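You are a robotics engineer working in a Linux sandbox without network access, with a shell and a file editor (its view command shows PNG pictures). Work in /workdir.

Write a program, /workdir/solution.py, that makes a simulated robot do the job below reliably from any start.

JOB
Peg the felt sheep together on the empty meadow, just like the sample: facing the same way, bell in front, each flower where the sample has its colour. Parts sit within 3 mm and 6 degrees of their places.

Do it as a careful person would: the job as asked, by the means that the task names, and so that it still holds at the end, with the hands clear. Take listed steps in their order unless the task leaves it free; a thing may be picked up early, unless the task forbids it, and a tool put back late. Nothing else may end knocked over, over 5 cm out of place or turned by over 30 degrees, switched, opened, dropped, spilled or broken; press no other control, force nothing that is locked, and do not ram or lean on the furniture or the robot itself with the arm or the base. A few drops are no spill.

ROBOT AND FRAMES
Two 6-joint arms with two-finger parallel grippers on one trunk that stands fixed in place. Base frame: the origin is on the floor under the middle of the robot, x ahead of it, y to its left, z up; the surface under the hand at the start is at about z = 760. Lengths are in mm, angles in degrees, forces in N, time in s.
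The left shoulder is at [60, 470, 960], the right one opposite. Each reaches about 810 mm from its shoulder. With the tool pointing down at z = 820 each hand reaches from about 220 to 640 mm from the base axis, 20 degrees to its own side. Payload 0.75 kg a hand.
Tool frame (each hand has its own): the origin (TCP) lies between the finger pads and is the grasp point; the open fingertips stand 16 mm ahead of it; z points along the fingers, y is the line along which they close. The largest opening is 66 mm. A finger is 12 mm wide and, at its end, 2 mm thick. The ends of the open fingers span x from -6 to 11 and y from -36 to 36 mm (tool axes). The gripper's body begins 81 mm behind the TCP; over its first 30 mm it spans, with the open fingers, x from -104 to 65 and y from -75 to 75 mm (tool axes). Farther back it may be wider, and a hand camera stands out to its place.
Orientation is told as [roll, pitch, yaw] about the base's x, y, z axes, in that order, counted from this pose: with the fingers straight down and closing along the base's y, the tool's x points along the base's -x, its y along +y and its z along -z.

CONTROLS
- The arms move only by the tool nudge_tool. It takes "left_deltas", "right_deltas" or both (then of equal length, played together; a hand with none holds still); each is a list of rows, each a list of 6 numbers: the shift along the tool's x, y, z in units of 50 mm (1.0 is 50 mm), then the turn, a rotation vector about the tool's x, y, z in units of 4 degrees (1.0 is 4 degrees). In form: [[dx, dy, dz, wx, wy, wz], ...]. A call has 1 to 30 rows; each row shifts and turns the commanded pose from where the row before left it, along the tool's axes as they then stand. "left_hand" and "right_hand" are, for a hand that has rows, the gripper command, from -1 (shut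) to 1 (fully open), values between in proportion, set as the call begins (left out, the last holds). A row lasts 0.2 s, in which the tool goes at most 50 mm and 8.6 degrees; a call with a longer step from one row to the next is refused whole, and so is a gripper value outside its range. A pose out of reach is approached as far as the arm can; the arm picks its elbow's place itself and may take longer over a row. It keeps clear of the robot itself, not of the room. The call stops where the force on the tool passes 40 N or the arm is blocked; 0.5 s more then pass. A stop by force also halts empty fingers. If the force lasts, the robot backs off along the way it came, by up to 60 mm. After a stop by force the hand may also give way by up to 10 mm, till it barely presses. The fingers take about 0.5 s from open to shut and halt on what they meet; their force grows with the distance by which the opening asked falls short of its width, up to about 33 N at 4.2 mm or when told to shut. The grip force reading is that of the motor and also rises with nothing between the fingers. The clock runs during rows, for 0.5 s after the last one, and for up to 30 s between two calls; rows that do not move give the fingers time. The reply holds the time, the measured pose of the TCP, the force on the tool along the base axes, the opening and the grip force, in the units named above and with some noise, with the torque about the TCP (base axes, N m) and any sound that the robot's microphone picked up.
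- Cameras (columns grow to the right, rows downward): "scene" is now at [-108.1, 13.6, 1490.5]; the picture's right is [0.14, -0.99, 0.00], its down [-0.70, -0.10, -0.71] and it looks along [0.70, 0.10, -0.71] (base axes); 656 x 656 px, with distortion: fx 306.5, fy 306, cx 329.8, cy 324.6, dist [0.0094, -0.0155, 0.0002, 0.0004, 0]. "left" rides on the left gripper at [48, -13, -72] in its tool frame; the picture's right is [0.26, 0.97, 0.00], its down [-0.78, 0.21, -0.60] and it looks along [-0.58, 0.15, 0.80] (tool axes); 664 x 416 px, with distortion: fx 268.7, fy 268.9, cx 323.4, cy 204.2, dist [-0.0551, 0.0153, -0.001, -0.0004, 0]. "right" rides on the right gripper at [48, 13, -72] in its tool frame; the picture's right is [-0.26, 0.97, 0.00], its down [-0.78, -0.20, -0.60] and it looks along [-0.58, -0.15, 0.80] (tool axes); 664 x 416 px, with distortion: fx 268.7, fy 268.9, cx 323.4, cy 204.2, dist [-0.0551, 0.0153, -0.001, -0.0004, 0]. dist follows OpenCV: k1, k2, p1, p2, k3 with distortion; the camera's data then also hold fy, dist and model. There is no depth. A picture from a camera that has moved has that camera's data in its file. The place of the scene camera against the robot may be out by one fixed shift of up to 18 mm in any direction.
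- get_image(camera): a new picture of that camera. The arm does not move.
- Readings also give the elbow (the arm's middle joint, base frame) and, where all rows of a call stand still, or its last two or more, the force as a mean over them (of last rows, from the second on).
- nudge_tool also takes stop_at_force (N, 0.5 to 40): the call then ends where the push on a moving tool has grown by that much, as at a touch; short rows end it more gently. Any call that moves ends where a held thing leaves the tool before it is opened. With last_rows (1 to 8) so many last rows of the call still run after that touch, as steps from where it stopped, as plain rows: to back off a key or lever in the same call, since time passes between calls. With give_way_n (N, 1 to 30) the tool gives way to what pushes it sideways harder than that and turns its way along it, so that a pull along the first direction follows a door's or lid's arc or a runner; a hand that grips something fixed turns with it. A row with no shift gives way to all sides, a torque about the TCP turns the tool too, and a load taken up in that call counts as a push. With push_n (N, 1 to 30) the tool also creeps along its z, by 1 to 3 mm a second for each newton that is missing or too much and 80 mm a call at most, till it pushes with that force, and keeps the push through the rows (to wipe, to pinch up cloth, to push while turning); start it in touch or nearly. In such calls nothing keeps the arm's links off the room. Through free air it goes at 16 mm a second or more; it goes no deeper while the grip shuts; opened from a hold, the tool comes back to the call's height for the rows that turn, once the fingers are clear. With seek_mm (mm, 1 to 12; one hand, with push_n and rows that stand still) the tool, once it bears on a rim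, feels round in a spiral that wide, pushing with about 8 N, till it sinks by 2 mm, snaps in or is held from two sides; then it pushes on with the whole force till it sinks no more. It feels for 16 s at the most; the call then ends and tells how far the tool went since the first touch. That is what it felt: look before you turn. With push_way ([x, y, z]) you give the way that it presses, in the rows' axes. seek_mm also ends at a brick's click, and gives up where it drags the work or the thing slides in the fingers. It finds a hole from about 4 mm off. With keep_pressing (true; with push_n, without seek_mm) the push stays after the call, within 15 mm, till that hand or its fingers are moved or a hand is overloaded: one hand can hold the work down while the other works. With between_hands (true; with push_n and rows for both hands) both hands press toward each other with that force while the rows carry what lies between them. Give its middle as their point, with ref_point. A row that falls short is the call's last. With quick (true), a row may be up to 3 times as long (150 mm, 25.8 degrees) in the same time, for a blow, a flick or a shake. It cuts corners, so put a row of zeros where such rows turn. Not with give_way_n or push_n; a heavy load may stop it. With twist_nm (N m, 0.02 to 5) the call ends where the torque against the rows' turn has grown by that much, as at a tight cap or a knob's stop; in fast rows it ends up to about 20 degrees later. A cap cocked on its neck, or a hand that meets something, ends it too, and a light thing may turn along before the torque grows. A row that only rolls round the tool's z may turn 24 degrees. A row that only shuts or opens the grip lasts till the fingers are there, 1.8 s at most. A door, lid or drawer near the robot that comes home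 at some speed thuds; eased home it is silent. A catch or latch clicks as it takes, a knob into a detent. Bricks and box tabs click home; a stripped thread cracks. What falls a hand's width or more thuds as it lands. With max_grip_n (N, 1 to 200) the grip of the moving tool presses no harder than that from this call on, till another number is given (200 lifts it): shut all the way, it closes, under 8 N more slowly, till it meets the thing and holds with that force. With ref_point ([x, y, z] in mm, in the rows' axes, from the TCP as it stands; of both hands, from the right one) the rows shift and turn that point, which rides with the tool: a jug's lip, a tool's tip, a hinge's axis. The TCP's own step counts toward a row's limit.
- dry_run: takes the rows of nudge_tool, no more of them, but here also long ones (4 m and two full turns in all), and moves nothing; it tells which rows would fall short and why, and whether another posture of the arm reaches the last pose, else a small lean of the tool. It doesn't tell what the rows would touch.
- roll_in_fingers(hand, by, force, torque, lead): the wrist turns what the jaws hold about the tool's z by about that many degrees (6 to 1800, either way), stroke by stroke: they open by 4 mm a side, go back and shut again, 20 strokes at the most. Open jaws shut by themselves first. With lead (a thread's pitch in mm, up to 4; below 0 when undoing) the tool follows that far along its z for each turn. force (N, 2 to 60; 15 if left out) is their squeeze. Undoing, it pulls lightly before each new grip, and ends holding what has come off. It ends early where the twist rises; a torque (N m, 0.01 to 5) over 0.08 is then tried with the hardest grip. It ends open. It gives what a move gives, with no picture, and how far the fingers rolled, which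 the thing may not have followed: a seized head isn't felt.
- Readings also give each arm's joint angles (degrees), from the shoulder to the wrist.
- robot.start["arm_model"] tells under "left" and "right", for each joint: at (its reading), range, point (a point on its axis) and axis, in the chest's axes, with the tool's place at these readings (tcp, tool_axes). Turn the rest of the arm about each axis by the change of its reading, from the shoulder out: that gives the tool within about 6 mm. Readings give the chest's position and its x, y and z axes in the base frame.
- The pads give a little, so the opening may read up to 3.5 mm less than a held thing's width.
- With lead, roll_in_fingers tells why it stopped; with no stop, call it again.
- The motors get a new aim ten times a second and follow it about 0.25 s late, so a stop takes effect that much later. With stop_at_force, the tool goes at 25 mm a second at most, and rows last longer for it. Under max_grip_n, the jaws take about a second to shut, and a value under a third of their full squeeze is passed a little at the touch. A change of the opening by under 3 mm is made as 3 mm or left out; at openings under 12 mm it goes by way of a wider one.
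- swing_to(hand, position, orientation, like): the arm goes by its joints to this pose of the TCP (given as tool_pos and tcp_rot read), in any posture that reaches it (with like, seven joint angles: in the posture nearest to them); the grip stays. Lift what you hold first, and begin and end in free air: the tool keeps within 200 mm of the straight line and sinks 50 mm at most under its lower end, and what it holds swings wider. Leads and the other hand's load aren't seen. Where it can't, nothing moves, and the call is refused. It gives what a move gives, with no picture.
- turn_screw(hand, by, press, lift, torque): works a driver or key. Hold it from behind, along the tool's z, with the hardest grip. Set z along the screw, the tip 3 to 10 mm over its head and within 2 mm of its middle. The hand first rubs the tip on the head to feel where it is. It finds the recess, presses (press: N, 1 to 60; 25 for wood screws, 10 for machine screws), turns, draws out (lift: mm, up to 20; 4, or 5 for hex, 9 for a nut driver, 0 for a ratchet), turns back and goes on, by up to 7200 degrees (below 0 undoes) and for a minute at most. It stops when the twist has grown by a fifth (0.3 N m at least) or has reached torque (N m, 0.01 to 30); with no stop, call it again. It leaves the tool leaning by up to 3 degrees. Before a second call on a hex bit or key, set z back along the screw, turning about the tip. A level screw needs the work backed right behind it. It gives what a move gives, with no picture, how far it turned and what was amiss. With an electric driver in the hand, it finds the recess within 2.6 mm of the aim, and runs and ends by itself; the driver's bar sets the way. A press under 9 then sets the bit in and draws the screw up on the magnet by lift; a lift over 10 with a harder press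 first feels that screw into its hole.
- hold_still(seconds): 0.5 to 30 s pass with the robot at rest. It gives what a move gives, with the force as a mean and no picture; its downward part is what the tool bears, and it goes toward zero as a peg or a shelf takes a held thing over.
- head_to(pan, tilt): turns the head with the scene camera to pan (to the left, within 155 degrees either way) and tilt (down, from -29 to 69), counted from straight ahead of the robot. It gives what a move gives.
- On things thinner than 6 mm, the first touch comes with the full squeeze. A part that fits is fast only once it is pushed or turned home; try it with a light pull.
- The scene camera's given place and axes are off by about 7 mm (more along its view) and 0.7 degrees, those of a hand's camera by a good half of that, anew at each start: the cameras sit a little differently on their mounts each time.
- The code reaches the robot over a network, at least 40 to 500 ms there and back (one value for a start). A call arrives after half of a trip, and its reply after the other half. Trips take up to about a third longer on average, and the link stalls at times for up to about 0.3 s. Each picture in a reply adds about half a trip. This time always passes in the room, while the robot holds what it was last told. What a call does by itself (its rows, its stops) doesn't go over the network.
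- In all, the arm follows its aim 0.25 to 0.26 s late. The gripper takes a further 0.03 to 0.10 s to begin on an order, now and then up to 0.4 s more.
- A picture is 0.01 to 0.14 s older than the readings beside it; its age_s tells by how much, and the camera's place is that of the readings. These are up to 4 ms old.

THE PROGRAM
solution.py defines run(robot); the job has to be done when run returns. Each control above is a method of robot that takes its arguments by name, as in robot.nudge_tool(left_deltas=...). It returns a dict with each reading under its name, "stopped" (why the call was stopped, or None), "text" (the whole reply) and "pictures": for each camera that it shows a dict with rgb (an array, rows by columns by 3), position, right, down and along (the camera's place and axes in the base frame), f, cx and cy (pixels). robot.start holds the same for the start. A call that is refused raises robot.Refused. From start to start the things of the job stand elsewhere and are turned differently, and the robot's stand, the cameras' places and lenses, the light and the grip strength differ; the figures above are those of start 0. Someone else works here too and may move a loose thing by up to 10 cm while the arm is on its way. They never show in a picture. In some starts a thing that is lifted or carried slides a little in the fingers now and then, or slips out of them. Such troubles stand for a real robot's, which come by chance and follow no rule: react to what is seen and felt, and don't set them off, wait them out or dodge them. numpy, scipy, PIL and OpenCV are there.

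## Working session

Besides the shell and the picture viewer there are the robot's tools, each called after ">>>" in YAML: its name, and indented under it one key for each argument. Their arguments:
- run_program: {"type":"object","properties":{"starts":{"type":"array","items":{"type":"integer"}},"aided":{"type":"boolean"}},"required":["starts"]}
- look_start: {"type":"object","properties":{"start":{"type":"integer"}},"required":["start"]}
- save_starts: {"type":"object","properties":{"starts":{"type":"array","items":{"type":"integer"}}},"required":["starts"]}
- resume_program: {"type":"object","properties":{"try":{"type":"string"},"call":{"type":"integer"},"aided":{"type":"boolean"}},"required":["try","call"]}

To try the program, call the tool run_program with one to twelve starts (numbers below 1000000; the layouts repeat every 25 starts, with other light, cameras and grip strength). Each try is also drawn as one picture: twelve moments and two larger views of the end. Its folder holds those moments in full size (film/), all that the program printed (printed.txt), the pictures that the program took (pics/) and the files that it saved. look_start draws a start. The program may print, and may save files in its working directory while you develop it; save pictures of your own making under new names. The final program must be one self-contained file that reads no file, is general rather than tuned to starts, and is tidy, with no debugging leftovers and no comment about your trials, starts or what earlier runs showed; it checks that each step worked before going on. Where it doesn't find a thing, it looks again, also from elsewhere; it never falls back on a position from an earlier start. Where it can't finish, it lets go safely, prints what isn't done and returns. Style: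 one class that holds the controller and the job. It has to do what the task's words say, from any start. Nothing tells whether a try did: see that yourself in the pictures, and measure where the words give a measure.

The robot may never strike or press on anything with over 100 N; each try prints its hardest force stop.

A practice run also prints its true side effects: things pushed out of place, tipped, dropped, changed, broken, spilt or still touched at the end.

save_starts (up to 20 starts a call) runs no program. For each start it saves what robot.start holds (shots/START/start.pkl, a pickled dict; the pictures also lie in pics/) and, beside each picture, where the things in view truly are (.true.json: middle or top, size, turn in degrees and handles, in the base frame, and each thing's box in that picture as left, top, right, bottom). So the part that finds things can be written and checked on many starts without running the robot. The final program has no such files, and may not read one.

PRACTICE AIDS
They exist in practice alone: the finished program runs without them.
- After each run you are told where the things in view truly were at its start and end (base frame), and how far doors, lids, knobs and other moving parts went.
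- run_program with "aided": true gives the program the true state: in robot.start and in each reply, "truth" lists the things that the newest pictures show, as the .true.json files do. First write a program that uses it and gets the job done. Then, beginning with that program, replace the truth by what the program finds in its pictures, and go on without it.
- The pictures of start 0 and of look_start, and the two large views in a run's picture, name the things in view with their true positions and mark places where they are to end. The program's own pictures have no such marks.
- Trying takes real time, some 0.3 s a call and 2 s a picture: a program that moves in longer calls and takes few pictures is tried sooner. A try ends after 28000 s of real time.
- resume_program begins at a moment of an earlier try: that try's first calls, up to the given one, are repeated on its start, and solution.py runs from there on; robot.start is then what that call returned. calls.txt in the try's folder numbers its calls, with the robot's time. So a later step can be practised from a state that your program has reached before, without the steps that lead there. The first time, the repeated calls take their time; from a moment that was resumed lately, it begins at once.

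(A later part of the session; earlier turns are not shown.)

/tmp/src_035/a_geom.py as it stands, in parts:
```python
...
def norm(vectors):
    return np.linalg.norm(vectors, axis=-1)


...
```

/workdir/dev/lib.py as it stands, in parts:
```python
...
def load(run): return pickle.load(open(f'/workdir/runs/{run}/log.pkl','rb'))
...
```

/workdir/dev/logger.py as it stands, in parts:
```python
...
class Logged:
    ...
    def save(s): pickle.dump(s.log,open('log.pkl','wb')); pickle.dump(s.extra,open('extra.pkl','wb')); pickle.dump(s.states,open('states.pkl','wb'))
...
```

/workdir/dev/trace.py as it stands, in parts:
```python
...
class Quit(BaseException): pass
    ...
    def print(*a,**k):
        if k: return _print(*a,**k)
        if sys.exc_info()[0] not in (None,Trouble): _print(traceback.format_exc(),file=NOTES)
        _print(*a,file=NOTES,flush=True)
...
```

>>> run_program:
  starts: [201,202,203,204,205,206,207,208,209,210,211,212]
  aided: false

```text
start 201: the program ran to its end; ended at 1750 s after 740 calls; force stops 0; side effects: none; picture: runs/035_start201/film.png
truly, at the start (base frame, mm): green meadow base middle [581.0, -22.0, 770.0], turned -126.0 degrees; black sheep leg middle [464.0, 97.0, 792.0], turned -139.0 degrees; black sheep leg middle [490.0, 66.0, 792.0], turned -139.0 degrees; black sheep leg middle [435.0, 72.0, 792.0], turned -139.0 degrees; black sheep leg middle [461.0, 42.0, 792.0], turned -139.0 degrees; yellow felt flower middle [343.0, -8.0, 785.0], turned -139.0 degrees; pink felt flower middle [374.0, 20.0, 785.0], turned -139.0 degrees; blue felt flower middle [369.0, -38.0, 785.0], turned -139.0 degrees; orange felt flower middle [401.0, -11.0, 785.0], turned -139.0 degrees; woolly sheep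 body middle [487.0, -194.0, 796.0], turned -141.0 degrees; red bell collar middle [456.0, -79.0, 764.0], turned -167.0 degrees; black sheep head middle [294.0, -46.0, 777.0], turned -55.0 degrees; black sheep ear middle [576.0, 210.0, 764.0], turned -28.0 degrees; black sheep ear middle [587.0, -173.0, 764.0], turned -53.0 degrees; cream wool tuft middle [636.0, 176.0, 774.0], turned -77.0 degrees; cream wool tuft middle [422.0, -119.0, 774.0], turned 74.0 degrees
truly, at the end (base frame, mm): green meadow base middle [576.0, -20.0, 770.0], turned -126.0 degrees; black sheep leg middle [563.0, -43.0, 794.0], turned -177.0 degrees; black sheep leg middle [581.0, -57.0, 794.0], turned -143.0 degrees; black sheep leg middle [585.0, -13.0, 794.0], turned -132.0 degrees; black sheep leg middle [603.0, -27.0, 794.0], turned -124.0 degrees; yellow felt flower middle [598.0, 31.0, 787.0], turned 172.0 degrees; pink felt flower middle [563.0, 20.0, 787.0], turned 176.0 degrees; blue felt flower middle [537.0, -10.0, 787.0], turned -65.0 degrees; orange felt flower middle [527.0, -44.0, 787.0], turned 174.0 degrees; woolly sheep body middle [583.0, -35.0, 846.0], turned -126.0 degrees; red bell collar middle [602.0, -9.0, 861.0], turned -125.0 degrees; black sheep head middle [606.0, -4.0, 883.0], turned -126.0 degrees; black sheep ear middle [616.0, -28.0, 895.0], turned -123.0 degrees; black sheep ear middle [580.0, -2.0, 895.0], turned 53.0 degrees; cream wool tuft middle [607.0, -3.0, 901.0], turned -51.0 degrees; cream wool tuft middle [563.0, -62.0, 856.0], turned 116.0 degrees
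the body part is not where it should be; looking again
the sheep is finished

start 202: the program ran to its end; ended at 1937 s after 802 calls; force stops 0; side effects: none; picture: runs/035_start202/film.png
truly, at the start (base frame, mm): green meadow base middle [577.0, -51.0, 770.0], turned -140.0 degrees; black sheep leg middle [460.0, 104.0, 792.0], turned -135.0 degrees; black sheep leg middle [489.0, 76.0, 792.0], turned -135.0 degrees; black sheep leg middle [433.0, 77.0, 792.0], turned -135.0 degrees; black sheep leg middle [462.0, 49.0, 792.0], turned -135.0 degrees; yellow felt flower middle [347.0, -9.0, 785.0], turned -135.0 degrees; pink felt flower middle [377.0, 21.0, 785.0], turned -135.0 degrees; blue felt flower middle [375.0, -37.0, 785.0], turned -135.0 degrees; orange felt flower middle [405.0, -8.0, 785.0], turned -135.0 degrees; woolly sheep body middle [542.0, -238.0, 796.0], turned -6.0 degrees; red bell collar middle [468.0, -143.0, 764.0], turned -104.0 degrees; black sheep head middle [416.0, -102.0, 777.0], turned -131.0 degrees; black sheep ear middle [355.0, -94.0, 764.0], turned 136.0 degrees; black sheep ear middle [298.0, -39.0, 764.0], turned 4.0 degrees; cream wool tuft middle [402.0, 112.0, 774.0], turned -159.0 degrees; cream wool tuft middle [557.0, 69.0, 774.0], turned 34.0 degrees
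truly, at the end (base frame, mm): green meadow base middle [570.0, -49.0, 770.0], turned -141.0 degrees; black sheep leg middle [551.0, -69.0, 794.0], turned 163.0 degrees; black sheep leg middle [565.0, -85.0, 794.0], turned 177.0 degrees; black sheep leg middle [580.0, -45.0, 794.0], turned -157.0 degrees; black sheep leg middle [594.0, -62.0, 794.0], turned -142.0 degrees; yellow felt flower middle [605.0, -6.0, 787.0], turned -80.0 degrees; pink felt flower middle [567.0, -7.0, 787.0], turned 158.0 degrees; blue felt flower middle [535.0, -29.0, 787.0], turned 160.0 degrees; orange felt flower middle [517.0, -60.0, 787.0], turned 170.0 degrees; woolly sheep body middle [573.0, -65.0, 846.0], turned -140.0 degrees; red bell collar middle [597.0, -45.0, 861.0], turned -140.0 degrees; black sheep head middle [602.0, -40.0, 883.0], turned -140.0 degrees; black sheep ear middle [578.0, -31.0, 895.0], turned 38.0 degrees; black sheep ear middle [606.0, -66.0, 895.0], turned -138.0 degrees; cream wool tuft middle [547.0, -86.0, 856.0], turned 168.0 degrees; cream wool tuft middle [603.0, -39.0, 901.0], turned 79.0 degrees
the fingers missed the ear part; looking again
the sheep is finished

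start 203: the program ran to its end; ended at 2898 s after 1013 calls; force stops 0; side effects: none; picture: runs/035_start203/film.png
truly, at the start (base frame, mm): green meadow base middle [575.0, -43.0, 770.0], turned -147.0 degrees; black sheep leg middle [482.0, 142.0, 792.0], turned -132.0 degrees; black sheep leg middle [511.0, 115.0, 792.0], turned -132.0 degrees; black sheep leg middle [456.0, 114.0, 792.0], turned -132.0 degrees; black sheep leg middle [486.0, 87.0, 792.0], turned -132.0 degrees; yellow felt flower middle [375.0, 23.0, 785.0], turned -132.0 degrees; pink felt flower middle [403.0, 54.0, 785.0], turned -132.0 degrees; blue felt flower middle [405.0, -4.0, 785.0], turned -132.0 degrees; orange felt flower middle [433.0, 28.0, 785.0], turned -132.0 degrees; woolly sheep body middle [485.0, -189.0, 796.0], turned -136.0 degrees; red bell collar middle [368.0, -56.0, 764.0], turned -47.0 degrees; black sheep head middle [412.0, -123.0, 777.0], turned 72.0 degrees; black sheep ear middle [470.0, -94.0, 764.0], turned -139.0 degrees; black sheep ear middle [488.0, 22.0, 764.0], turned 124.0 degrees; cream wool tuft middle [664.0, 36.0, 774.0], turned 173.0 degrees; cream wool tuft middle [547.0, -233.0, 774.0], turned 92.0 degrees
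truly, at the end (base frame, mm): green meadow base middle [581.0, -42.0, 770.0], turned -145.0 degrees; black sheep leg middle [573.0, -78.0, 794.0], turned -164.0 degrees; black sheep leg middle [561.0, -60.0, 794.0], turned -70.0 degrees; black sheep leg middle [605.0, -57.0, 794.0], turned -131.0 degrees; black sheep leg middle [592.0, -39.0, 794.0], turned -159.0 degrees; yellow felt flower middle [619.0, -1.0, 787.0], turned -84.0 degrees; pink felt flower middle [581.0, -1.0, 788.0], turned -149.0 degrees; blue felt flower middle [548.0, -19.0, 787.0], turned 157.0 degrees; orange felt flower middle [528.0, -49.0, 787.0], turned -143.0 degrees; woolly sheep body middle [583.0, -58.0, 846.0], turned -144.0 degrees; red bell collar middle [609.0, -39.0, 861.0], turned -144.0 degrees; black sheep head middle [615.0, -36.0, 883.0], turned -145.0 degrees; black sheep ear middle [617.0, -61.0, 895.0], turned -143.0 degrees; black sheep ear middle [440.0, 124.0, 780.0], turned 89.0 degrees; cream wool tuft middle [616.0, -35.0, 901.0], turned 170.0 degrees; cream wool tuft middle [556.0, -78.0, 856.0], turned 69.0 degrees
the ear part sits badly in the fingers; looking again
the ear part is not seen where it should be; looking again
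no ear part is in reach; looking again
no ear part is in reach; looking again
no ear part is in reach; looking again
not done: ear

start 204: the program ran to its end; ended at 1769 s after 762 calls; force stops 0; side effects: none; picture: runs/035_start204/film.png
truly, at the start (base frame, mm): green meadow base middle [553.0, -30.0, 770.0], turned -131.0 degrees; black sheep leg middle [460.0, 104.0, 792.0], turned -135.0 degrees; black sheep leg middle [489.0, 76.0, 792.0], turned -135.0 degrees; black sheep leg middle [433.0, 77.0, 792.0], turned -135.0 degrees; black sheep leg middle [462.0, 49.0, 792.0], turned -135.0 degrees; yellow felt flower middle [347.0, -9.0, 785.0], turned -135.0 degrees; pink felt flower middle [377.0, 21.0, 785.0], turned -135.0 degrees; blue felt flower middle [375.0, -37.0, 785.0], turned -135.0 degrees; orange felt flower middle [405.0, -8.0, 785.0], turned -135.0 degrees; woolly sheep body middle [516.0, -191.0, 796.0], turned -137.0 degrees; red bell collar middle [444.0, -137.0, 764.0], turned 119.0 degrees; black sheep head middle [355.0, -109.0, 777.0], turned -159.0 degrees; black sheep ear middle [519.0, 190.0, 764.0], turned -86.0 degrees; black sheep ear middle [601.0, 86.0, 764.0], turned 17.0 degrees; cream wool tuft middle [530.0, 82.0, 774.0], turned -80.0 degrees; cream wool tuft middle [593.0, 178.0, 774.0], turned 88.0 degrees
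truly, at the end (base frame, mm): green meadow base middle [554.0, -30.0, 770.0], turned -131.0 degrees; black sheep leg middle [538.0, -52.0, 794.0], turned -86.0 degrees; black sheep leg middle [564.0, -23.0, 794.0], turned -56.0 degrees; black sheep leg middle [555.0, -66.0, 794.0], turned -153.0 degrees; black sheep leg middle [580.0, -38.0, 794.0], turned -148.0 degrees; yellow felt flower middle [581.0, 19.0, 787.0], turned -133.0 degrees; pink felt flower middle [544.0, 11.0, 787.0], turned -132.0 degrees; blue felt flower middle [516.0, -15.0, 787.0], turned 170.0 degrees; orange felt flower middle [503.0, -49.0, 787.0], turned 172.0 degrees; woolly sheep body middle [559.0, -45.0, 846.0], turned -132.0 degrees; red bell collar middle [580.0, -22.0, 861.0], turned -132.0 degrees; black sheep head middle [584.0, -16.0, 883.0], turned -131.0 degrees; black sheep ear middle [593.0, -40.0, 895.0], turned -129.0 degrees; black sheep ear middle [559.0, -11.0, 895.0], turned 48.0 degrees; cream wool tuft middle [585.0, -15.0, 901.0], turned -29.0 degrees; cream wool tuft middle [537.0, -69.0, 856.0], turned 124.0 degrees
the sheep is finished

start 205: the program ran to its end; ended at 2221 s after 868 calls; force stops 0; side effects: none; picture: runs/035_start205/film.png
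truly, at the start (base frame, mm): green meadow base middle [412.0, -42.0, 770.0], turned -92.0 degrees; black sheep leg middle [267.0, 3.0, 792.0], turned -92.0 degrees; black sheep leg middle [307.0, 2.0, 792.0], turned -92.0 degrees; black sheep leg middle [266.0, -35.0, 792.0], turned -92.0 degrees; black sheep leg middle [305.0, -36.0, 792.0], turned -92.0 degrees; yellow felt flower middle [262.0, -157.0, 785.0], turned -92.0 degrees; pink felt flower middle [263.0, -115.0, 785.0], turned -92.0 degrees; blue felt flower middle [302.0, -158.0, 785.0], turned -92.0 degrees; orange felt flower middle [303.0, -116.0, 785.0], turned -92.0 degrees; woolly sheep body middle [494.0, -195.0, 796.0], turned -86.0 degrees; red bell collar middle [387.0, -197.0, 764.0], turned 32.0 degrees; black sheep head middle [284.0, -226.0, 777.0], turned 142.0 degrees; black sheep ear middle [444.0, 101.0, 764.0], turned -64.0 degrees; black sheep ear middle [322.0, 159.0, 764.0], turned 24.0 degrees; cream wool tuft middle [410.0, 144.0, 774.0], turned 94.0 degrees; cream wool tuft middle [287.0, 89.0, 774.0], turned -75.0 degrees
truly, at the end (base frame, mm): green meadow base middle [412.0, -40.0, 770.0], turned -90.0 degrees; black sheep leg middle [415.0, -67.0, 794.0], turned -56.0 degrees; black sheep leg middle [437.0, -67.0, 794.0], turned -93.0 degrees; black sheep leg middle [437.0, -29.0, 794.0], turned -1.0 degrees; black sheep leg middle [415.0, -29.0, 794.0], turned -73.0 degrees; yellow felt flower middle [400.0, 14.0, 787.0], turned 151.0 degrees; pink felt flower middle [377.0, -16.0, 787.0], turned -89.0 degrees; blue felt flower middle [374.0, -54.0, 787.0], turned -30.0 degrees; orange felt flower middle [387.0, -88.0, 787.0], turned 149.0 degrees; woolly sheep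 body middle [426.0, -48.0, 846.0], turned -92.0 degrees; red bell collar middle [427.0, -16.0, 861.0], turned -92.0 degrees; black sheep head middle [428.0, -10.0, 883.0], turned -93.0 degrees; black sheep ear middle [450.0, -24.0, 895.0], turned -90.0 degrees; black sheep ear middle [405.0, -22.0, 895.0], turned 86.0 degrees; cream wool tuft middle [428.0, -8.0, 901.0], turned 3.0 degrees; cream wool tuft middle [425.0, -81.0, 856.0], turned -62.0 degrees
the leg part is not where it should be; looking again
the ear part sits badly in the fingers; looking again
the sheep is finished

start 206: the program ran to its end; ended at 1942 s after 766 calls; force stops 0; side effects: none; picture: runs/035_start206/film.png
truly, at the start (base frame, mm): green meadow base middle [586.0, -19.0, 770.0], turned -142.0 degrees; black sheep leg middle [460.0, 104.0, 792.0], turned -135.0 degrees; black sheep leg middle [489.0, 76.0, 792.0], turned -135.0 degrees; black sheep leg middle [433.0, 77.0, 792.0], turned -135.0 degrees; black sheep leg middle [462.0, 49.0, 792.0], turned -135.0 degrees; yellow felt flower middle [347.0, -9.0, 785.0], turned -135.0 degrees; pink felt flower middle [377.0, 21.0, 785.0], turned -135.0 degrees; blue felt flower middle [375.0, -37.0, 785.0], turned -135.0 degrees; orange felt flower middle [405.0, -8.0, 785.0], turned -135.0 degrees; woolly sheep body middle [528.0, -202.0, 796.0], turned -144.0 degrees; red bell collar middle [500.0, -106.0, 764.0], turned 19.0 degrees; black sheep head middle [359.0, -112.0, 777.0], turned -81.0 degrees; black sheep ear middle [429.0, 138.0, 764.0], turned -77.0 degrees; black sheep ear middle [631.0, 117.0, 764.0], turned -127.0 degrees; cream wool tuft middle [666.0, 56.0, 774.0], turned -171.0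 degrees; cream wool tuft middle [632.0, 184.0, 774.0], turned 158.0 degrees
truly, at the end (base frame, mm): green meadow base middle [578.0, -18.0, 770.0], turned -141.0 degrees; black sheep leg middle [559.0, -37.0, 794.0], turned 153.0 degrees; black sheep leg middle [602.0, -30.0, 794.0], turned -126.0 degrees; black sheep leg middle [588.0, -13.0, 794.0], turned -132.0 degrees; yellow felt flower middle [612.0, 25.0, 787.0], turned -144.0 degrees; pink felt flower middle [574.0, 25.0, 787.0], turned -142.0 degrees; blue felt flower middle [542.0, 3.0, 787.0], turned 161.0 degrees; orange felt flower middle [524.0, -29.0, 787.0], turned 161.0 degrees; woolly sheep body middle [580.0, -34.0, 846.0], turned -140.0 degrees; red bell collar middle [605.0, -13.0, 861.0], turned -139.0 degrees; black sheep head middle [610.0, -9.0, 883.0], turned -140.0 degrees; black sheep ear middle [615.0, -34.0, 895.0], turned -138.0 degrees; black sheep ear middle [586.0, 0.0, 895.0], turned 39.0 degrees; cream wool tuft middle [612.0, -8.0, 901.0], turned -160.0 degrees; cream wool tuft middle [555.0, -55.0, 856.0], turned 163.0 degrees; walnut peg block middle [431.0, 48.0, 767.0], turned -135.0 degrees
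the sheep is finished

start 207: the program ran to its end; ended at 2487 s after 892 calls; force stops 0; side effects: none; picture: runs/035_start207/film.png
truly, at the start (base frame, mm): green meadow base middle [430.0, -23.0, 770.0], turned -107.0 degrees; black sheep leg middle [252.0, -1.0, 792.0], turned -90.0 degrees; black sheep leg middle [292.0, -1.0, 792.0], turned -90.0 degrees; black sheep leg middle [252.0, -39.0, 792.0], turned -90.0 degrees; black sheep leg middle [292.0, -39.0, 792.0], turned -90.0 degrees; yellow felt flower middle [252.0, -161.0, 785.0], turned -90.0 degrees; pink felt flower middle [252.0, -119.0, 785.0], turned -90.0 degrees; blue felt flower middle [292.0, -161.0, 785.0], turned -90.0 degrees; orange felt flower middle [292.0, -119.0, 785.0], turned -90.0 degrees; woolly sheep body middle [539.0, -224.0, 796.0], turned -36.0 degrees; red bell collar middle [219.0, -241.0, 764.0], turned -162.0 degrees; black sheep head middle [361.0, -189.0, 777.0], turned -81.0 degrees; black sheep ear middle [391.0, 173.0, 764.0], turned 6.0 degrees; black sheep ear middle [277.0, -220.0, 764.0], turned -121.0 degrees; cream wool tuft middle [254.0, 153.0, 774.0], turned 124.0 degrees; cream wool tuft middle [334.0, 102.0, 774.0], turned -21.0 degrees
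truly, at the end (base frame, mm): green meadow base middle [432.0, -20.0, 770.0], turned -106.0 degrees; black sheep leg middle [460.0, -16.0, 794.0], turned -72.0 degrees; black sheep leg middle [438.0, -10.0, 794.0], turned -151.0 degrees; black sheep leg middle [428.0, -46.0, 794.0], turned 119.0 degrees; yellow felt flower middle [435.0, 36.0, 787.0], turned -162.0 degrees; pink felt flower middle [405.0, 13.0, 787.0], turned -44.0 degrees; blue felt flower middle [392.0, -23.0, 787.0], turned -104.0 degrees; orange felt flower middle [396.0, -59.0, 787.0], turned -165.0 degrees; woolly sheep body middle [444.0, -32.0, 846.0], turned -106.0 degrees; red bell collar middle [453.0, -1.0, 861.0], turned -106.0 degrees; black sheep head middle [454.0, 5.0, 883.0], turned -106.0 degrees; black sheep ear middle [472.0, -13.0, 895.0], turned -104.0 degrees; black sheep ear middle [429.0, -1.0, 895.0], turned 73.0 degrees; cream wool tuft middle [454.0, 7.0, 901.0], turned -152.0 degrees; cream wool tuft middle [434.0, -63.0, 856.0], turned -3.0 degrees; punch cap middle [539.0, 373.0, 775.0], turned -85.0 degrees
the fingers missed the collar part; looking again
the fingers missed the ear part; looking again
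the ear part slipped out of the fingers; looking again
the fingers missed the ear part; looking again
the sheep is finished

start 208: the program ran to its end; ended at 1870 s after 788 calls; force stops 0; side effects: none; picture: runs/035_start208/film.png
truly, at the start (base frame, mm): green meadow base middle [570.0, -52.0, 770.0], turned -132.0 degrees; black sheep leg middle [460.0, 104.0, 792.0], turned -135.0 degrees; black sheep leg middle [489.0, 76.0, 792.0], turned -135.0 degrees; black sheep leg middle [433.0, 77.0, 792.0], turned -135.0 degrees; black sheep leg middle [462.0, 49.0, 792.0], turned -135.0 degrees; yellow felt flower middle [347.0, -9.0, 785.0], turned -135.0 degrees; pink felt flower middle [377.0, 21.0, 785.0], turned -135.0 degrees; blue felt flower middle [375.0, -37.0, 785.0], turned -135.0 degrees; orange felt flower middle [405.0, -8.0, 785.0], turned -135.0 degrees; woolly sheep body middle [493.0, -208.0, 796.0], turned 134.0 degrees; red bell collar middle [671.0, 92.0, 764.0], turned -79.0 degrees; black sheep head middle [408.0, -160.0, 777.0], turned 132.0 degrees; black sheep ear middle [549.0, 206.0, 764.0], turned 160.0 degrees; black sheep ear middle [602.0, 87.0, 764.0], turned 36.0 degrees; cream wool tuft middle [415.0, -83.0, 774.0], turned -72.0 degrees; cream wool tuft middle [519.0, 33.0, 774.0], turned -15.0 degrees
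truly, at the end (base frame, mm): green meadow base middle [569.0, -50.0, 770.0], turned -133.0 degrees; black sheep leg middle [554.0, -72.0, 794.0], turned 155.0 degrees; black sheep leg middle [570.0, -87.0, 794.0], turned -133.0 degrees; black sheep leg middle [579.0, -44.0, 794.0], turned -167.0 degrees; black sheep leg middle [595.0, -59.0, 794.0], turned -150.0 degrees; yellow felt flower middle [597.0, -2.0, 787.0], turned -70.0 degrees; pink felt flower middle [560.0, -9.0, 787.0], turned 170.0 degrees; blue felt flower middle [532.0, -34.0, 787.0], turned 170.0 degrees; orange felt flower middle [518.0, -69.0, 787.0], turned 169.0 degrees; woolly sheep body middle [575.0, -65.0, 846.0], turned -132.0 degrees; red bell collar middle [596.0, -42.0, 861.0], turned -131.0 degrees; black sheep head middle [600.0, -37.0, 883.0], turned -132.0 degrees; black sheep ear middle [609.0, -61.0, 895.0], turned -129.0 degrees; black sheep ear middle [575.0, -32.0, 895.0], turned 47.0 degrees; cream wool tuft middle [553.0, -90.0, 856.0], turned -170.0 degrees; cream wool tuft middle [601.0, -36.0, 901.0], turned 0.0 degrees
the collar part is not where it should be; looking again
the sheep is finished

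start 209: the program ran to its end; ended at 2833 s after 1014 calls; force stops 0; side effects: none; picture: runs/035_start209/film.png
truly, at the start (base frame, mm): green meadow base middle [588.0, -15.0, 770.0], turned -140.0 degrees; black sheep leg middle [496.0, 139.0, 792.0], turned -135.0 degrees; black sheep leg middle [524.0, 111.0, 792.0], turned -135.0 degrees; black sheep leg middle [469.0, 112.0, 792.0], turned -135.0 degrees; black sheep leg middle [497.0, 84.0, 792.0], turned -135.0 degrees; yellow felt flower middle [383.0, 26.0, 785.0], turned -135.0 degrees; pink felt flower middle [412.0, 56.0, 785.0], turned -135.0 degrees; blue felt flower middle [411.0, -2.0, 785.0], turned -135.0 degrees; orange felt flower middle [441.0, 28.0, 785.0], turned -135.0 degrees; woolly sheep body middle [529.0, -169.0, 796.0], turned -134.0 degrees; red bell collar middle [428.0, -134.0, 764.0], turned -136.0 degrees; black sheep head middle [345.0, -30.0, 777.0], turned 32.0 degrees; black sheep ear middle [657.0, 247.0, 764.0], turned -95.0 degrees; black sheep ear middle [743.0, 193.0, 764.0], turned -12.0 degrees; cream wool tuft middle [686.0, 134.0, 774.0], turned -22.0 degrees; cream wool tuft middle [388.0, -61.0, 774.0], turned -147.0 degrees
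truly, at the end (base frame, mm): green meadow base middle [584.0, -13.0, 770.0], turned -138.0 degrees; black sheep leg middle [593.0, -8.0, 794.0], turned -41.0 degrees; black sheep leg middle [566.0, -34.0, 794.0], turned 177.0 degrees; black sheep leg middle [581.0, -50.0, 794.0], turned -153.0 degrees; black sheep leg middle [609.0, -24.0, 794.0], turned -154.0 degrees; yellow felt flower middle [616.0, 32.0, 787.0], turned -143.0 degrees; pink felt flower middle [578.0, 30.0, 787.0], turned -141.0 degrees; blue felt flower middle [547.0, 6.0, 787.0], turned 164.0 degrees; orange felt flower middle [531.0, -26.0, 787.0], turned -136.0 degrees; woolly sheep body middle [588.0, -28.0, 846.0], turned -138.0 degrees; red bell collar middle [611.0, -7.0, 861.0], turned -137.0 degrees; black sheep head middle [616.0, -2.0, 883.0], turned -137.0 degrees; black sheep ear middle [621.0, -28.0, 895.0], turned -136.0 degrees; black sheep ear middle [755.0, 185.0, 764.0], turned 28.0 degrees; cream wool tuft middle [617.0, -1.0, 901.0], turned -20.0 degrees; cream wool tuft middle [563.0, -51.0, 856.0], turned -91.0 degrees
the leg part slipped out of the fingers; looking again
the fingers missed the ear part; looking again
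no ear part is in reach; looking again
no ear part is in reach; looking again
no ear part is in reach; looking again
no ear part is in reach; looking again
not done: ear

start 210: the program ran to its end; ended at 1678 s after 729 calls; force stops 0; side effects: none; picture: runs/035_start210/film.png
truly, at the start (base frame, mm): green meadow base middle [554.0, -57.0, 770.0], turned 144.0 degrees; black sheep leg middle [466.0, 98.0, 792.0], turned -140.0 degrees; black sheep leg middle [492.0, 67.0, 792.0], turned -140.0 degrees; black sheep leg middle [437.0, 73.0, 792.0], turned -140.0 degrees; black sheep leg middle [463.0, 43.0, 792.0], turned -140.0 degrees; yellow felt flower middle [344.0, -5.0, 785.0], turned -140.0 degrees; pink felt flower middle [376.0, 22.0, 785.0], turned -140.0 degrees; blue felt flower middle [369.0, -36.0, 785.0], turned -140.0 degrees; orange felt flower middle [402.0, -9.0, 785.0], turned -140.0 degrees; woolly sheep body middle [443.0, -150.0, 796.0], turned -147.0 degrees; red bell collar middle [555.0, -237.0, 764.0], turned -37.0 degrees; black sheep head middle [341.0, -108.0, 777.0], turned -9.0 degrees; black sheep ear middle [282.0, -42.0, 764.0], turned 77.0 degrees; black sheep ear middle [564.0, 214.0, 764.0], turned -166.0 degrees; cream wool tuft middle [526.0, 163.0, 774.0], turned -29.0 degrees; cream wool tuft middle [595.0, 46.0, 774.0], turned -139.0 degrees
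truly, at the end (base frame, mm): green meadow base middle [555.0, -55.0, 770.0], turned 143.0 degrees; black sheep leg middle [532.0, -41.0, 794.0], turned -147.0 degrees; black sheep leg middle [562.0, -65.0, 794.0], turned -160.0 degrees; yellow felt flower middle [605.0, -79.0, 787.0], turned 146.0 degrees; pink felt flower middle [595.0, -42.0, 787.0], turned 144.0 degrees; blue felt flower middle [566.0, -17.0, 787.0], turned 147.0 degrees; orange felt flower middle [531.0, -7.0, 787.0], turned -156.0 degrees; woolly sheep body middle [539.0, -61.0, 846.0], turned 141.0 degrees; red bell collar middle [565.0, -82.0, 861.0], turned 140.0 degrees; black sheep head middle [569.0, -86.0, 883.0], turned 138.0 degrees; black sheep ear middle [574.0, -61.0, 895.0], turned -42.0 degrees; black sheep ear middle [544.0, -94.0, 895.0], turned 140.0 degrees; cream wool tuft middle [513.0, -41.0, 856.0], turned -82.0 degrees; cream wool tuft middle [570.0, -87.0, 901.0], turned -121.0 degrees; walnut peg block middle [428.0, 38.0, 767.0], turned -140.0 degrees
the sheep is finished

start 211: the program ran to its end; ended at 2310 s after 977 calls; force stops 0; side effects: none; picture: runs/035_start211/film.png
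truly, at the start (base frame, mm): green meadow base middle [607.0, 26.0, 770.0], turned -47.0 degrees; black sheep leg middle [438.0, 104.0, 792.0], turned -139.0 degrees; black sheep leg middle [464.0, 74.0, 792.0], turned -139.0 degrees; black sheep leg middle [409.0, 79.0, 792.0], turned -139.0 degrees; black sheep leg middle [436.0, 49.0, 792.0], turned -139.0 degrees; yellow felt flower middle [317.0, -1.0, 785.0], turned -139.0 degrees; pink felt flower middle [349.0, 26.0, 785.0], turned -139.0 degrees; blue felt flower middle [344.0, -32.0, 785.0], turned -139.0 degrees; orange felt flower middle [375.0, -4.0, 785.0], turned -139.0 degrees; woolly sheep body middle [522.0, -212.0, 796.0], turned -100.0 degrees; red bell collar middle [470.0, -38.0, 764.0], turned 141.0 degrees; black sheep head middle [358.0, -123.0, 777.0], turned 134.0 degrees; black sheep ear middle [600.0, -90.0, 764.0], turned -116.0 degrees; black sheep ear middle [679.0, 168.0, 764.0], turned -99.0 degrees; cream wool tuft middle [588.0, -155.0, 774.0], turned -127.0 degrees; cream wool tuft middle [438.0, -158.0, 774.0], turned 179.0 degrees
truly, at the end (base frame, mm): green meadow base middle [606.0, 26.0, 770.0], turned -47.0 degrees; black sheep leg middle [617.0, 52.0, 794.0], turned 178.0 degrees; black sheep leg middle [643.0, 24.0, 794.0], turned 148.0 degrees; black sheep leg middle [601.0, 36.0, 794.0], turned -62.0 degrees; yellow felt flower middle [560.0, 58.0, 787.0], turned -50.0 degrees; pink felt flower middle [564.0, 20.0, 787.0], turned -49.0 degrees; blue felt flower middle [588.0, -10.0, 787.0], turned -168.0 degrees; orange felt flower middle [620.0, -25.0, 787.0], turned 135.0 degrees; woolly sheep body middle [623.0, 30.0, 846.0], turned -46.0 degrees; red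 bell collar middle [601.0, 53.0, 861.0], turned -46.0 degrees; black sheep head middle [596.0, 58.0, 883.0], turned -44.0 degrees; black sheep ear middle [590.0, 32.0, 895.0], turned 135.0 degrees; black sheep ear middle [621.0, 64.0, 895.0], turned -42.0 degrees; cream wool tuft middle [646.0, 7.0, 856.0], turned -65.0 degrees; cream wool tuft middle [594.0, 58.0, 901.0], turned -167.0 degrees; walnut peg block middle [402.0, 46.0, 767.0], turned -139.0 degrees
the ear part sits badly in the fingers; looking again
the sheep is finished

start 212: the program ran to its end; ended at 2688 s after 950 calls; force stops 0; side effects: none; picture: runs/035_start212/film.png
truly, at the start (base frame, mm): green meadow base middle [552.0, -106.0, 770.0], turned -135.0 degrees; black sheep leg middle [441.0, 26.0, 792.0], turned -136.0 degrees; black sheep leg middle [469.0, -3.0, 792.0], turned -136.0 degrees; black sheep leg middle [414.0, 0.0, 792.0], turned -136.0 degrees; black sheep leg middle [441.0, -29.0, 792.0], turned -136.0 degrees; yellow felt flower middle [326.0, -85.0, 785.0], turned -136.0 degrees; pink felt flower middle [356.0, -55.0, 785.0], turned -136.0 degrees; blue felt flower middle [353.0, -113.0, 785.0], turned -136.0 degrees; orange felt flower middle [384.0, -84.0, 785.0], turned -136.0 degrees; woolly sheep body middle [510.0, -268.0, 796.0], turned 27.0 degrees; red bell collar middle [587.0, 103.0, 764.0], turned -34.0 degrees; black sheep head middle [439.0, -205.0, 777.0], turned -151.0 degrees; black sheep ear middle [493.0, -43.0, 764.0], turned 122.0 degrees; black sheep ear middle [685.0, 160.0, 764.0], turned 161.0 degrees; cream wool tuft middle [638.0, 25.0, 774.0], turned -115.0 degrees; cream wool tuft middle [426.0, -130.0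, 774.0], turned -81.0 degrees
truly, at the end (base frame, mm): green meadow base middle [543.0, -109.0, 770.0], turned -136.0 degrees; black sheep leg middle [526.0, -129.0, 794.0], turned 138.0 degrees; black sheep leg middle [541.0, -145.0, 794.0], turned 178.0 degrees; black sheep leg middle [553.0, -103.0, 794.0], turned -164.0 degrees; black sheep leg middle [568.0, -119.0, 794.0], turned -121.0 degrees; yellow felt flower middle [574.0, -63.0, 787.0], turned 167.0 degrees; pink felt flower middle [537.0, -67.0, 787.0], turned 164.0 degrees; blue felt flower middle [506.0, -91.0, 787.0], turned 106.0 degrees; orange felt flower middle [491.0, -124.0, 787.0], turned -17.0 degrees; woolly sheep body middle [547.0, -125.0, 846.0], turned -137.0 degrees; red bell collar middle [570.0, -103.0, 861.0], turned -137.0 degrees; black sheep head middle [575.0, -99.0, 883.0], turned -136.0 degrees; black sheep ear middle [582.0, -124.0, 895.0], turned -134.0 degrees; black sheep ear middle [550.0, -93.0, 895.0], turned 43.0 degrees; cream wool tuft middle [576.0, -98.0, 901.0], turned 122.0 degrees; cream wool tuft middle [523.0, -148.0, 856.0], turned -170.0 degrees
no ear part is in reach; looking again
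the sheep is finished
```

```bash
cd /workdir; ls runs/035_start203 runs/035_start203/pics | head -20; ls runs/035_start203/pics | wc -l; head -5 runs/035_start203/calls.txt | cut -c1-300; cat runs/035_start203/printed.txt; ls -d runs/*start9 runs/*start34 runs/*start59 runs/*start134 runs/*start128 runs/*start53 runs/*start28; ls -l --time-style=full-iso runs/035_*/film.png | awk '{print $7,$9}'; grep -n "^def grasps_of\|^GRASPS\|^def .*grasp" -A3 src/b_shapes.py | head -40
```

```text
runs/035_start203:
calls.txt
film
film.png
pics
printed.txt
solution.py

runs/035_start203/pics:
000_left.json
000_left.png
000_right.json
000_right.png
000_scene.json
000_scene.png
006_scene.json
006_scene.png
010_left.json
010_left.png
013_left.json
730
1 5.5 s nudge_tool
2 9.8 s nudge_tool
3 11.1 s head_to
4 11.2 s get_image
5 18.1 s nudge_tool
the ear part sits badly in the fingers; looking again
the ear part is not seen where it should be; looking again
no ear part is in reach; looking again
no ear part is in reach; looking again
no ear part is in reach; looking again
not done: ear
runs/013_start9
runs/023_start9
runs/026_start9
runs/027_start34
runs/028_start34
runs/029_start34
runs/030_start34
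runs/031_start53
runs/031_start59
runs/032_start34
runs/034_start128
runs/034_start134
00:00:00.000000000 runs/035_start201/film.png
00:00:00.000000000 runs/035_start202/film.png
00:00:00.000000000 runs/035_start203/film.png
00:00:00.000000000 runs/035_start204/film.png
00:00:00.000000000 runs/035_start205/film.png
00:00:00.000000000 runs/035_start206/film.png
00:00:00.000000000 runs/035_start207/film.png
00:00:00.000000000 runs/035_start208/film.png
00:00:00.000000000 runs/035_start209/film.png
00:00:00.000000000 runs/035_start210/film.png
00:00:00.000000000 runs/035_start211/film.png
00:00:00.000000000 runs/035_start212/film.png
308:def grasps_at(point, azimuths, width, cost, pads, leans=range(0, 180, 5), frame=np.eye(4)):
309-    """Grasps with a point between the pads, for a tool that leans toward these azimuths of a frame.
310-
311-    The pads give places of the point on them, the best first: how far from their tips and below their middle."""
--
317:def ear_grasps():
318-    """An ear is taken by its width, length or thickness, in its own axes or in those of the table on which it lies.
319-
320-    Fingers that do not close along one of its own axes may roll it over."""
--
343:def grasp_set(rows):
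344-    """Poses of the tool on a part, with the points between the pads, the widths and the costs.
345-
346-    A grasp costs more if it has the hand's camera right over the part, which then hides its seat."""
--
353:GRASPS = dict.fromkeys(COLOURS, grasp_set(
354-    grasps_at((0, 0, 37.4), range(0, 360, 60), 22, 0, ((9, 0), (5, 0)))
355-    + grasps_at((0, 0, 37.4), range(30, 360, 60), 23.4, 0.5, ((9, 0), (5, 0)))
356-    + askew((0, 0, 37.4), 21.2, 6, (20, -20), (0, 60, 120))
--
360:GRASPS.update(
361-    leg=grasp_set(grasps_at((0, 0, 47), ALL_ROUND, 11, 0, ((11, 0), (6, 0), (3.5, 0)))
362-                  + grasps_at((0, 0, 30), ALL_ROUND, 11, 2.0, ((4, 0),), range(70, 120, 10))
363-                  + askew((0, 0, 28), 56, 3.5, (90,))),ls: cannot access 'runs/*start28': No such file or directory
```

View /workdir/runs/035_start203/film.png

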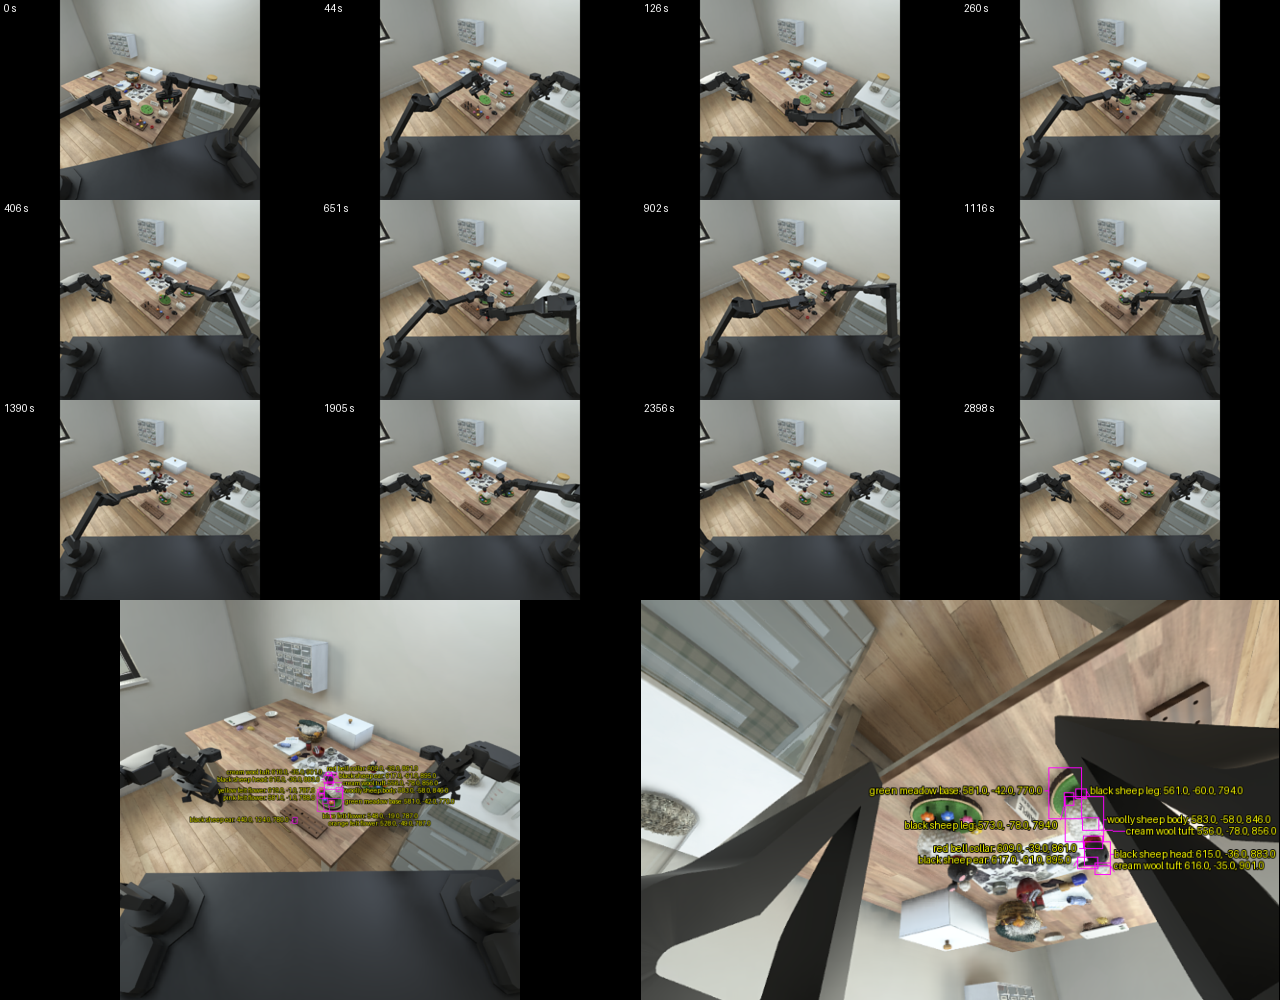

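```bash
cd /workdir && cat runs/035_start203/pics/013_left.json | cut -c1-700; echo; cat > /tmp/p203.py <<'EOF'
import glob,json,sys,numpy as np,cv2
from PIL import Image
run=sys.argv[1];P=np.array(eval(sys.argv[2]),float);lo,hi=int(sys.argv[3]),int(sys.argv[4]);mm=float(sys.argv[5])
F=sorted(glob.glob(f'runs/{run}/pics/*.png'),key=lambda f:int(f.split('/')[-1].split('_')[0]))
T=[]
for f in F:
    n=int(f.split('/')[-1].split('_')[0])
    if not lo<=n<=hi or 'scene' in f: continue
    j=json.load(open(f[:-3]+'json'));d=P-np.array(j['position']);x,y,z=d@j['right'],d@j['down'],d@j['along']
    if z<20 or np.linalg.norm(d)>float(sys.argv[6]): continue
    u,v=j['cx']+j['f']*x/z,j['cy']+j['f']*y/z
    if not(20<u<644 and 10<v<406): continue
    s=250/(mm*j['f']/z)
    im=cv2.warpAffine(np.array(Image.open(f))[...,:3],np.array([[s,0,125-u*s],[0,s,125-v*s]]),(250,250),flags=cv2.INTER_CUBIC)[::-1,::-1]
    im=(255*(im/255)**0.75).astype(np.uint8).copy()
    cv2.putText(im,f.split('/')[-1][:-4]+' d%d'%np.linalg.norm(d),(3,14),0,0.5,(0,0,255),1);T.append(im)
print(len(T));T=T[:30]
while len(T)%6:T.append(T[0]*0)
Image.fromarray(np.vstack([np.hstack(T[i:i+6]) for i in range(0,len(T),6)])).save('v_a.png')
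EOF
ls runs/035_start203/pics | sort -n | tail -2; python /tmp/p203.py 035_start203 440,124,780 560 1100 110 330; sed -n 305,352p src/b_shapes.py
```

```text
{"position": [437.4, 109.5, 984.9], "right": [0.5122, 0.8459, -0.1486], "down": [0.3624, -0.0561, 0.9304], "along": [0.7787, -0.5304, -0.3353], "f": 268.7, "cx": 323.4, "cy": 204.2, "fy": 268.9, "dist": [-0.0551, 0.0153, -0.001, -0.0004, 0], "model": "radial", "age_s": 0.023}

1081_left.json
1081_left.png
74
    return distance < most_distance * leeway and angle < most_angle * leeway


def grasps_at(point, azimuths, width, cost, pads, leans=range(0, 180, 5), frame=np.eye(4)):
    """Grasps with a point between the pads, for a tool that leans toward these azimuths of a frame.

    The pads give places of the point on them, the best first: how far from their tips and below their middle."""
    return [(shift(*point) @ frame @ pointing(azimuth, lean) @ shift(-rise, 0, bite - FINGERTIP) @ turn("z", spin),
             point, width, cost + 0.3 * rank)
            for azimuth in azimuths for lean in leans for rank, (bite, rise) in enumerate(pads) for spin in (0, 180)]


def ear_grasps():
    """An ear is taken by its width, length or thickness, in its own axes or in those of the table on which it lies.

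    Fingers that do not close along one of its own axes may roll it over."""
    pads, leans = np.array([(6, 0), (4.5, 1), (3.5, 2.5), (3, 0)]), np.r_[0:40:5, 40:55:2.5, 55:70:5]
    rows = []
    for span, up in ((range(0, 115, 5), 1), (range(115, 180, 5), -1)):
        rows += (grasps_at((0, 11, 14.4), (90, 270), 15.6, 0, pads * [1, up], span)
                 + grasps_at((0, 11, 14.4), (77, 103, 257, 283), 16.3, 1.0, pads[:3] * [1, up], span)
                 + grasps_at((0, 11.8, 14.3), (0, 180), 29, 1.5, pads[1:] * [1, up], span))
    for side in (90, -90):
        rows += grasps_at((0, 15, 14.1), (270,), 9.9, 1.0, ((5, 0),), range(-20, 60, 5), turn("y", side))
    for pitch, roll in KINDS["ear"].usual:
        level = turn("y", -pitch) @ turn("x", -roll)
        rows += grasps_at((0, 11, 14.4), (90, 270), 15.6, 5.0, pads[:2], leans, level)
        azimuths = np.add.outer([0, 180], np.sign(pitch) * np.array([-18, -10, -2, 6, 12])).ravel()
        rows += grasps_at((0, 12, 7.8), azimuths, 31.3, 2.5, ((2.5, 3.5),), leans, level)
    return rows


def askew(point, width, bite, tilts, azimuths=(0,)):
    """Grasps from all round for a fallen part, whose line of closing is tilted out of the part's own level."""
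    frames = [turn("z", azimuth) @ turn("x", tilt) for azimuth in azimuths for tilt in tilts]
    return sum((grasps_at(point, (0, 180), width, 2.5, ((bite, 0),), range(0, 180, 10), frame) for frame in frames), [])


def grasp_set(rows):
    """Poses of the tool on a part, with the points between the pads, the widths and the costs.

    A grasp costs more if it has the hand's camera right over the part, which then hides its seat."""
    pose, point, width, cost = map(np.array, zip(*rows))
    over = ramp(angle_between(carry(pose, [(45, 0, -72)])[:, 0], np.array(UP)), 28, 15)
    return Record(pose=pose, point=point, width=width, cost=cost + 0.6 * over)


ALL_ROUND, RIM_PADS = range(0, 360, 15), ((3, 0), (3, 3))
```

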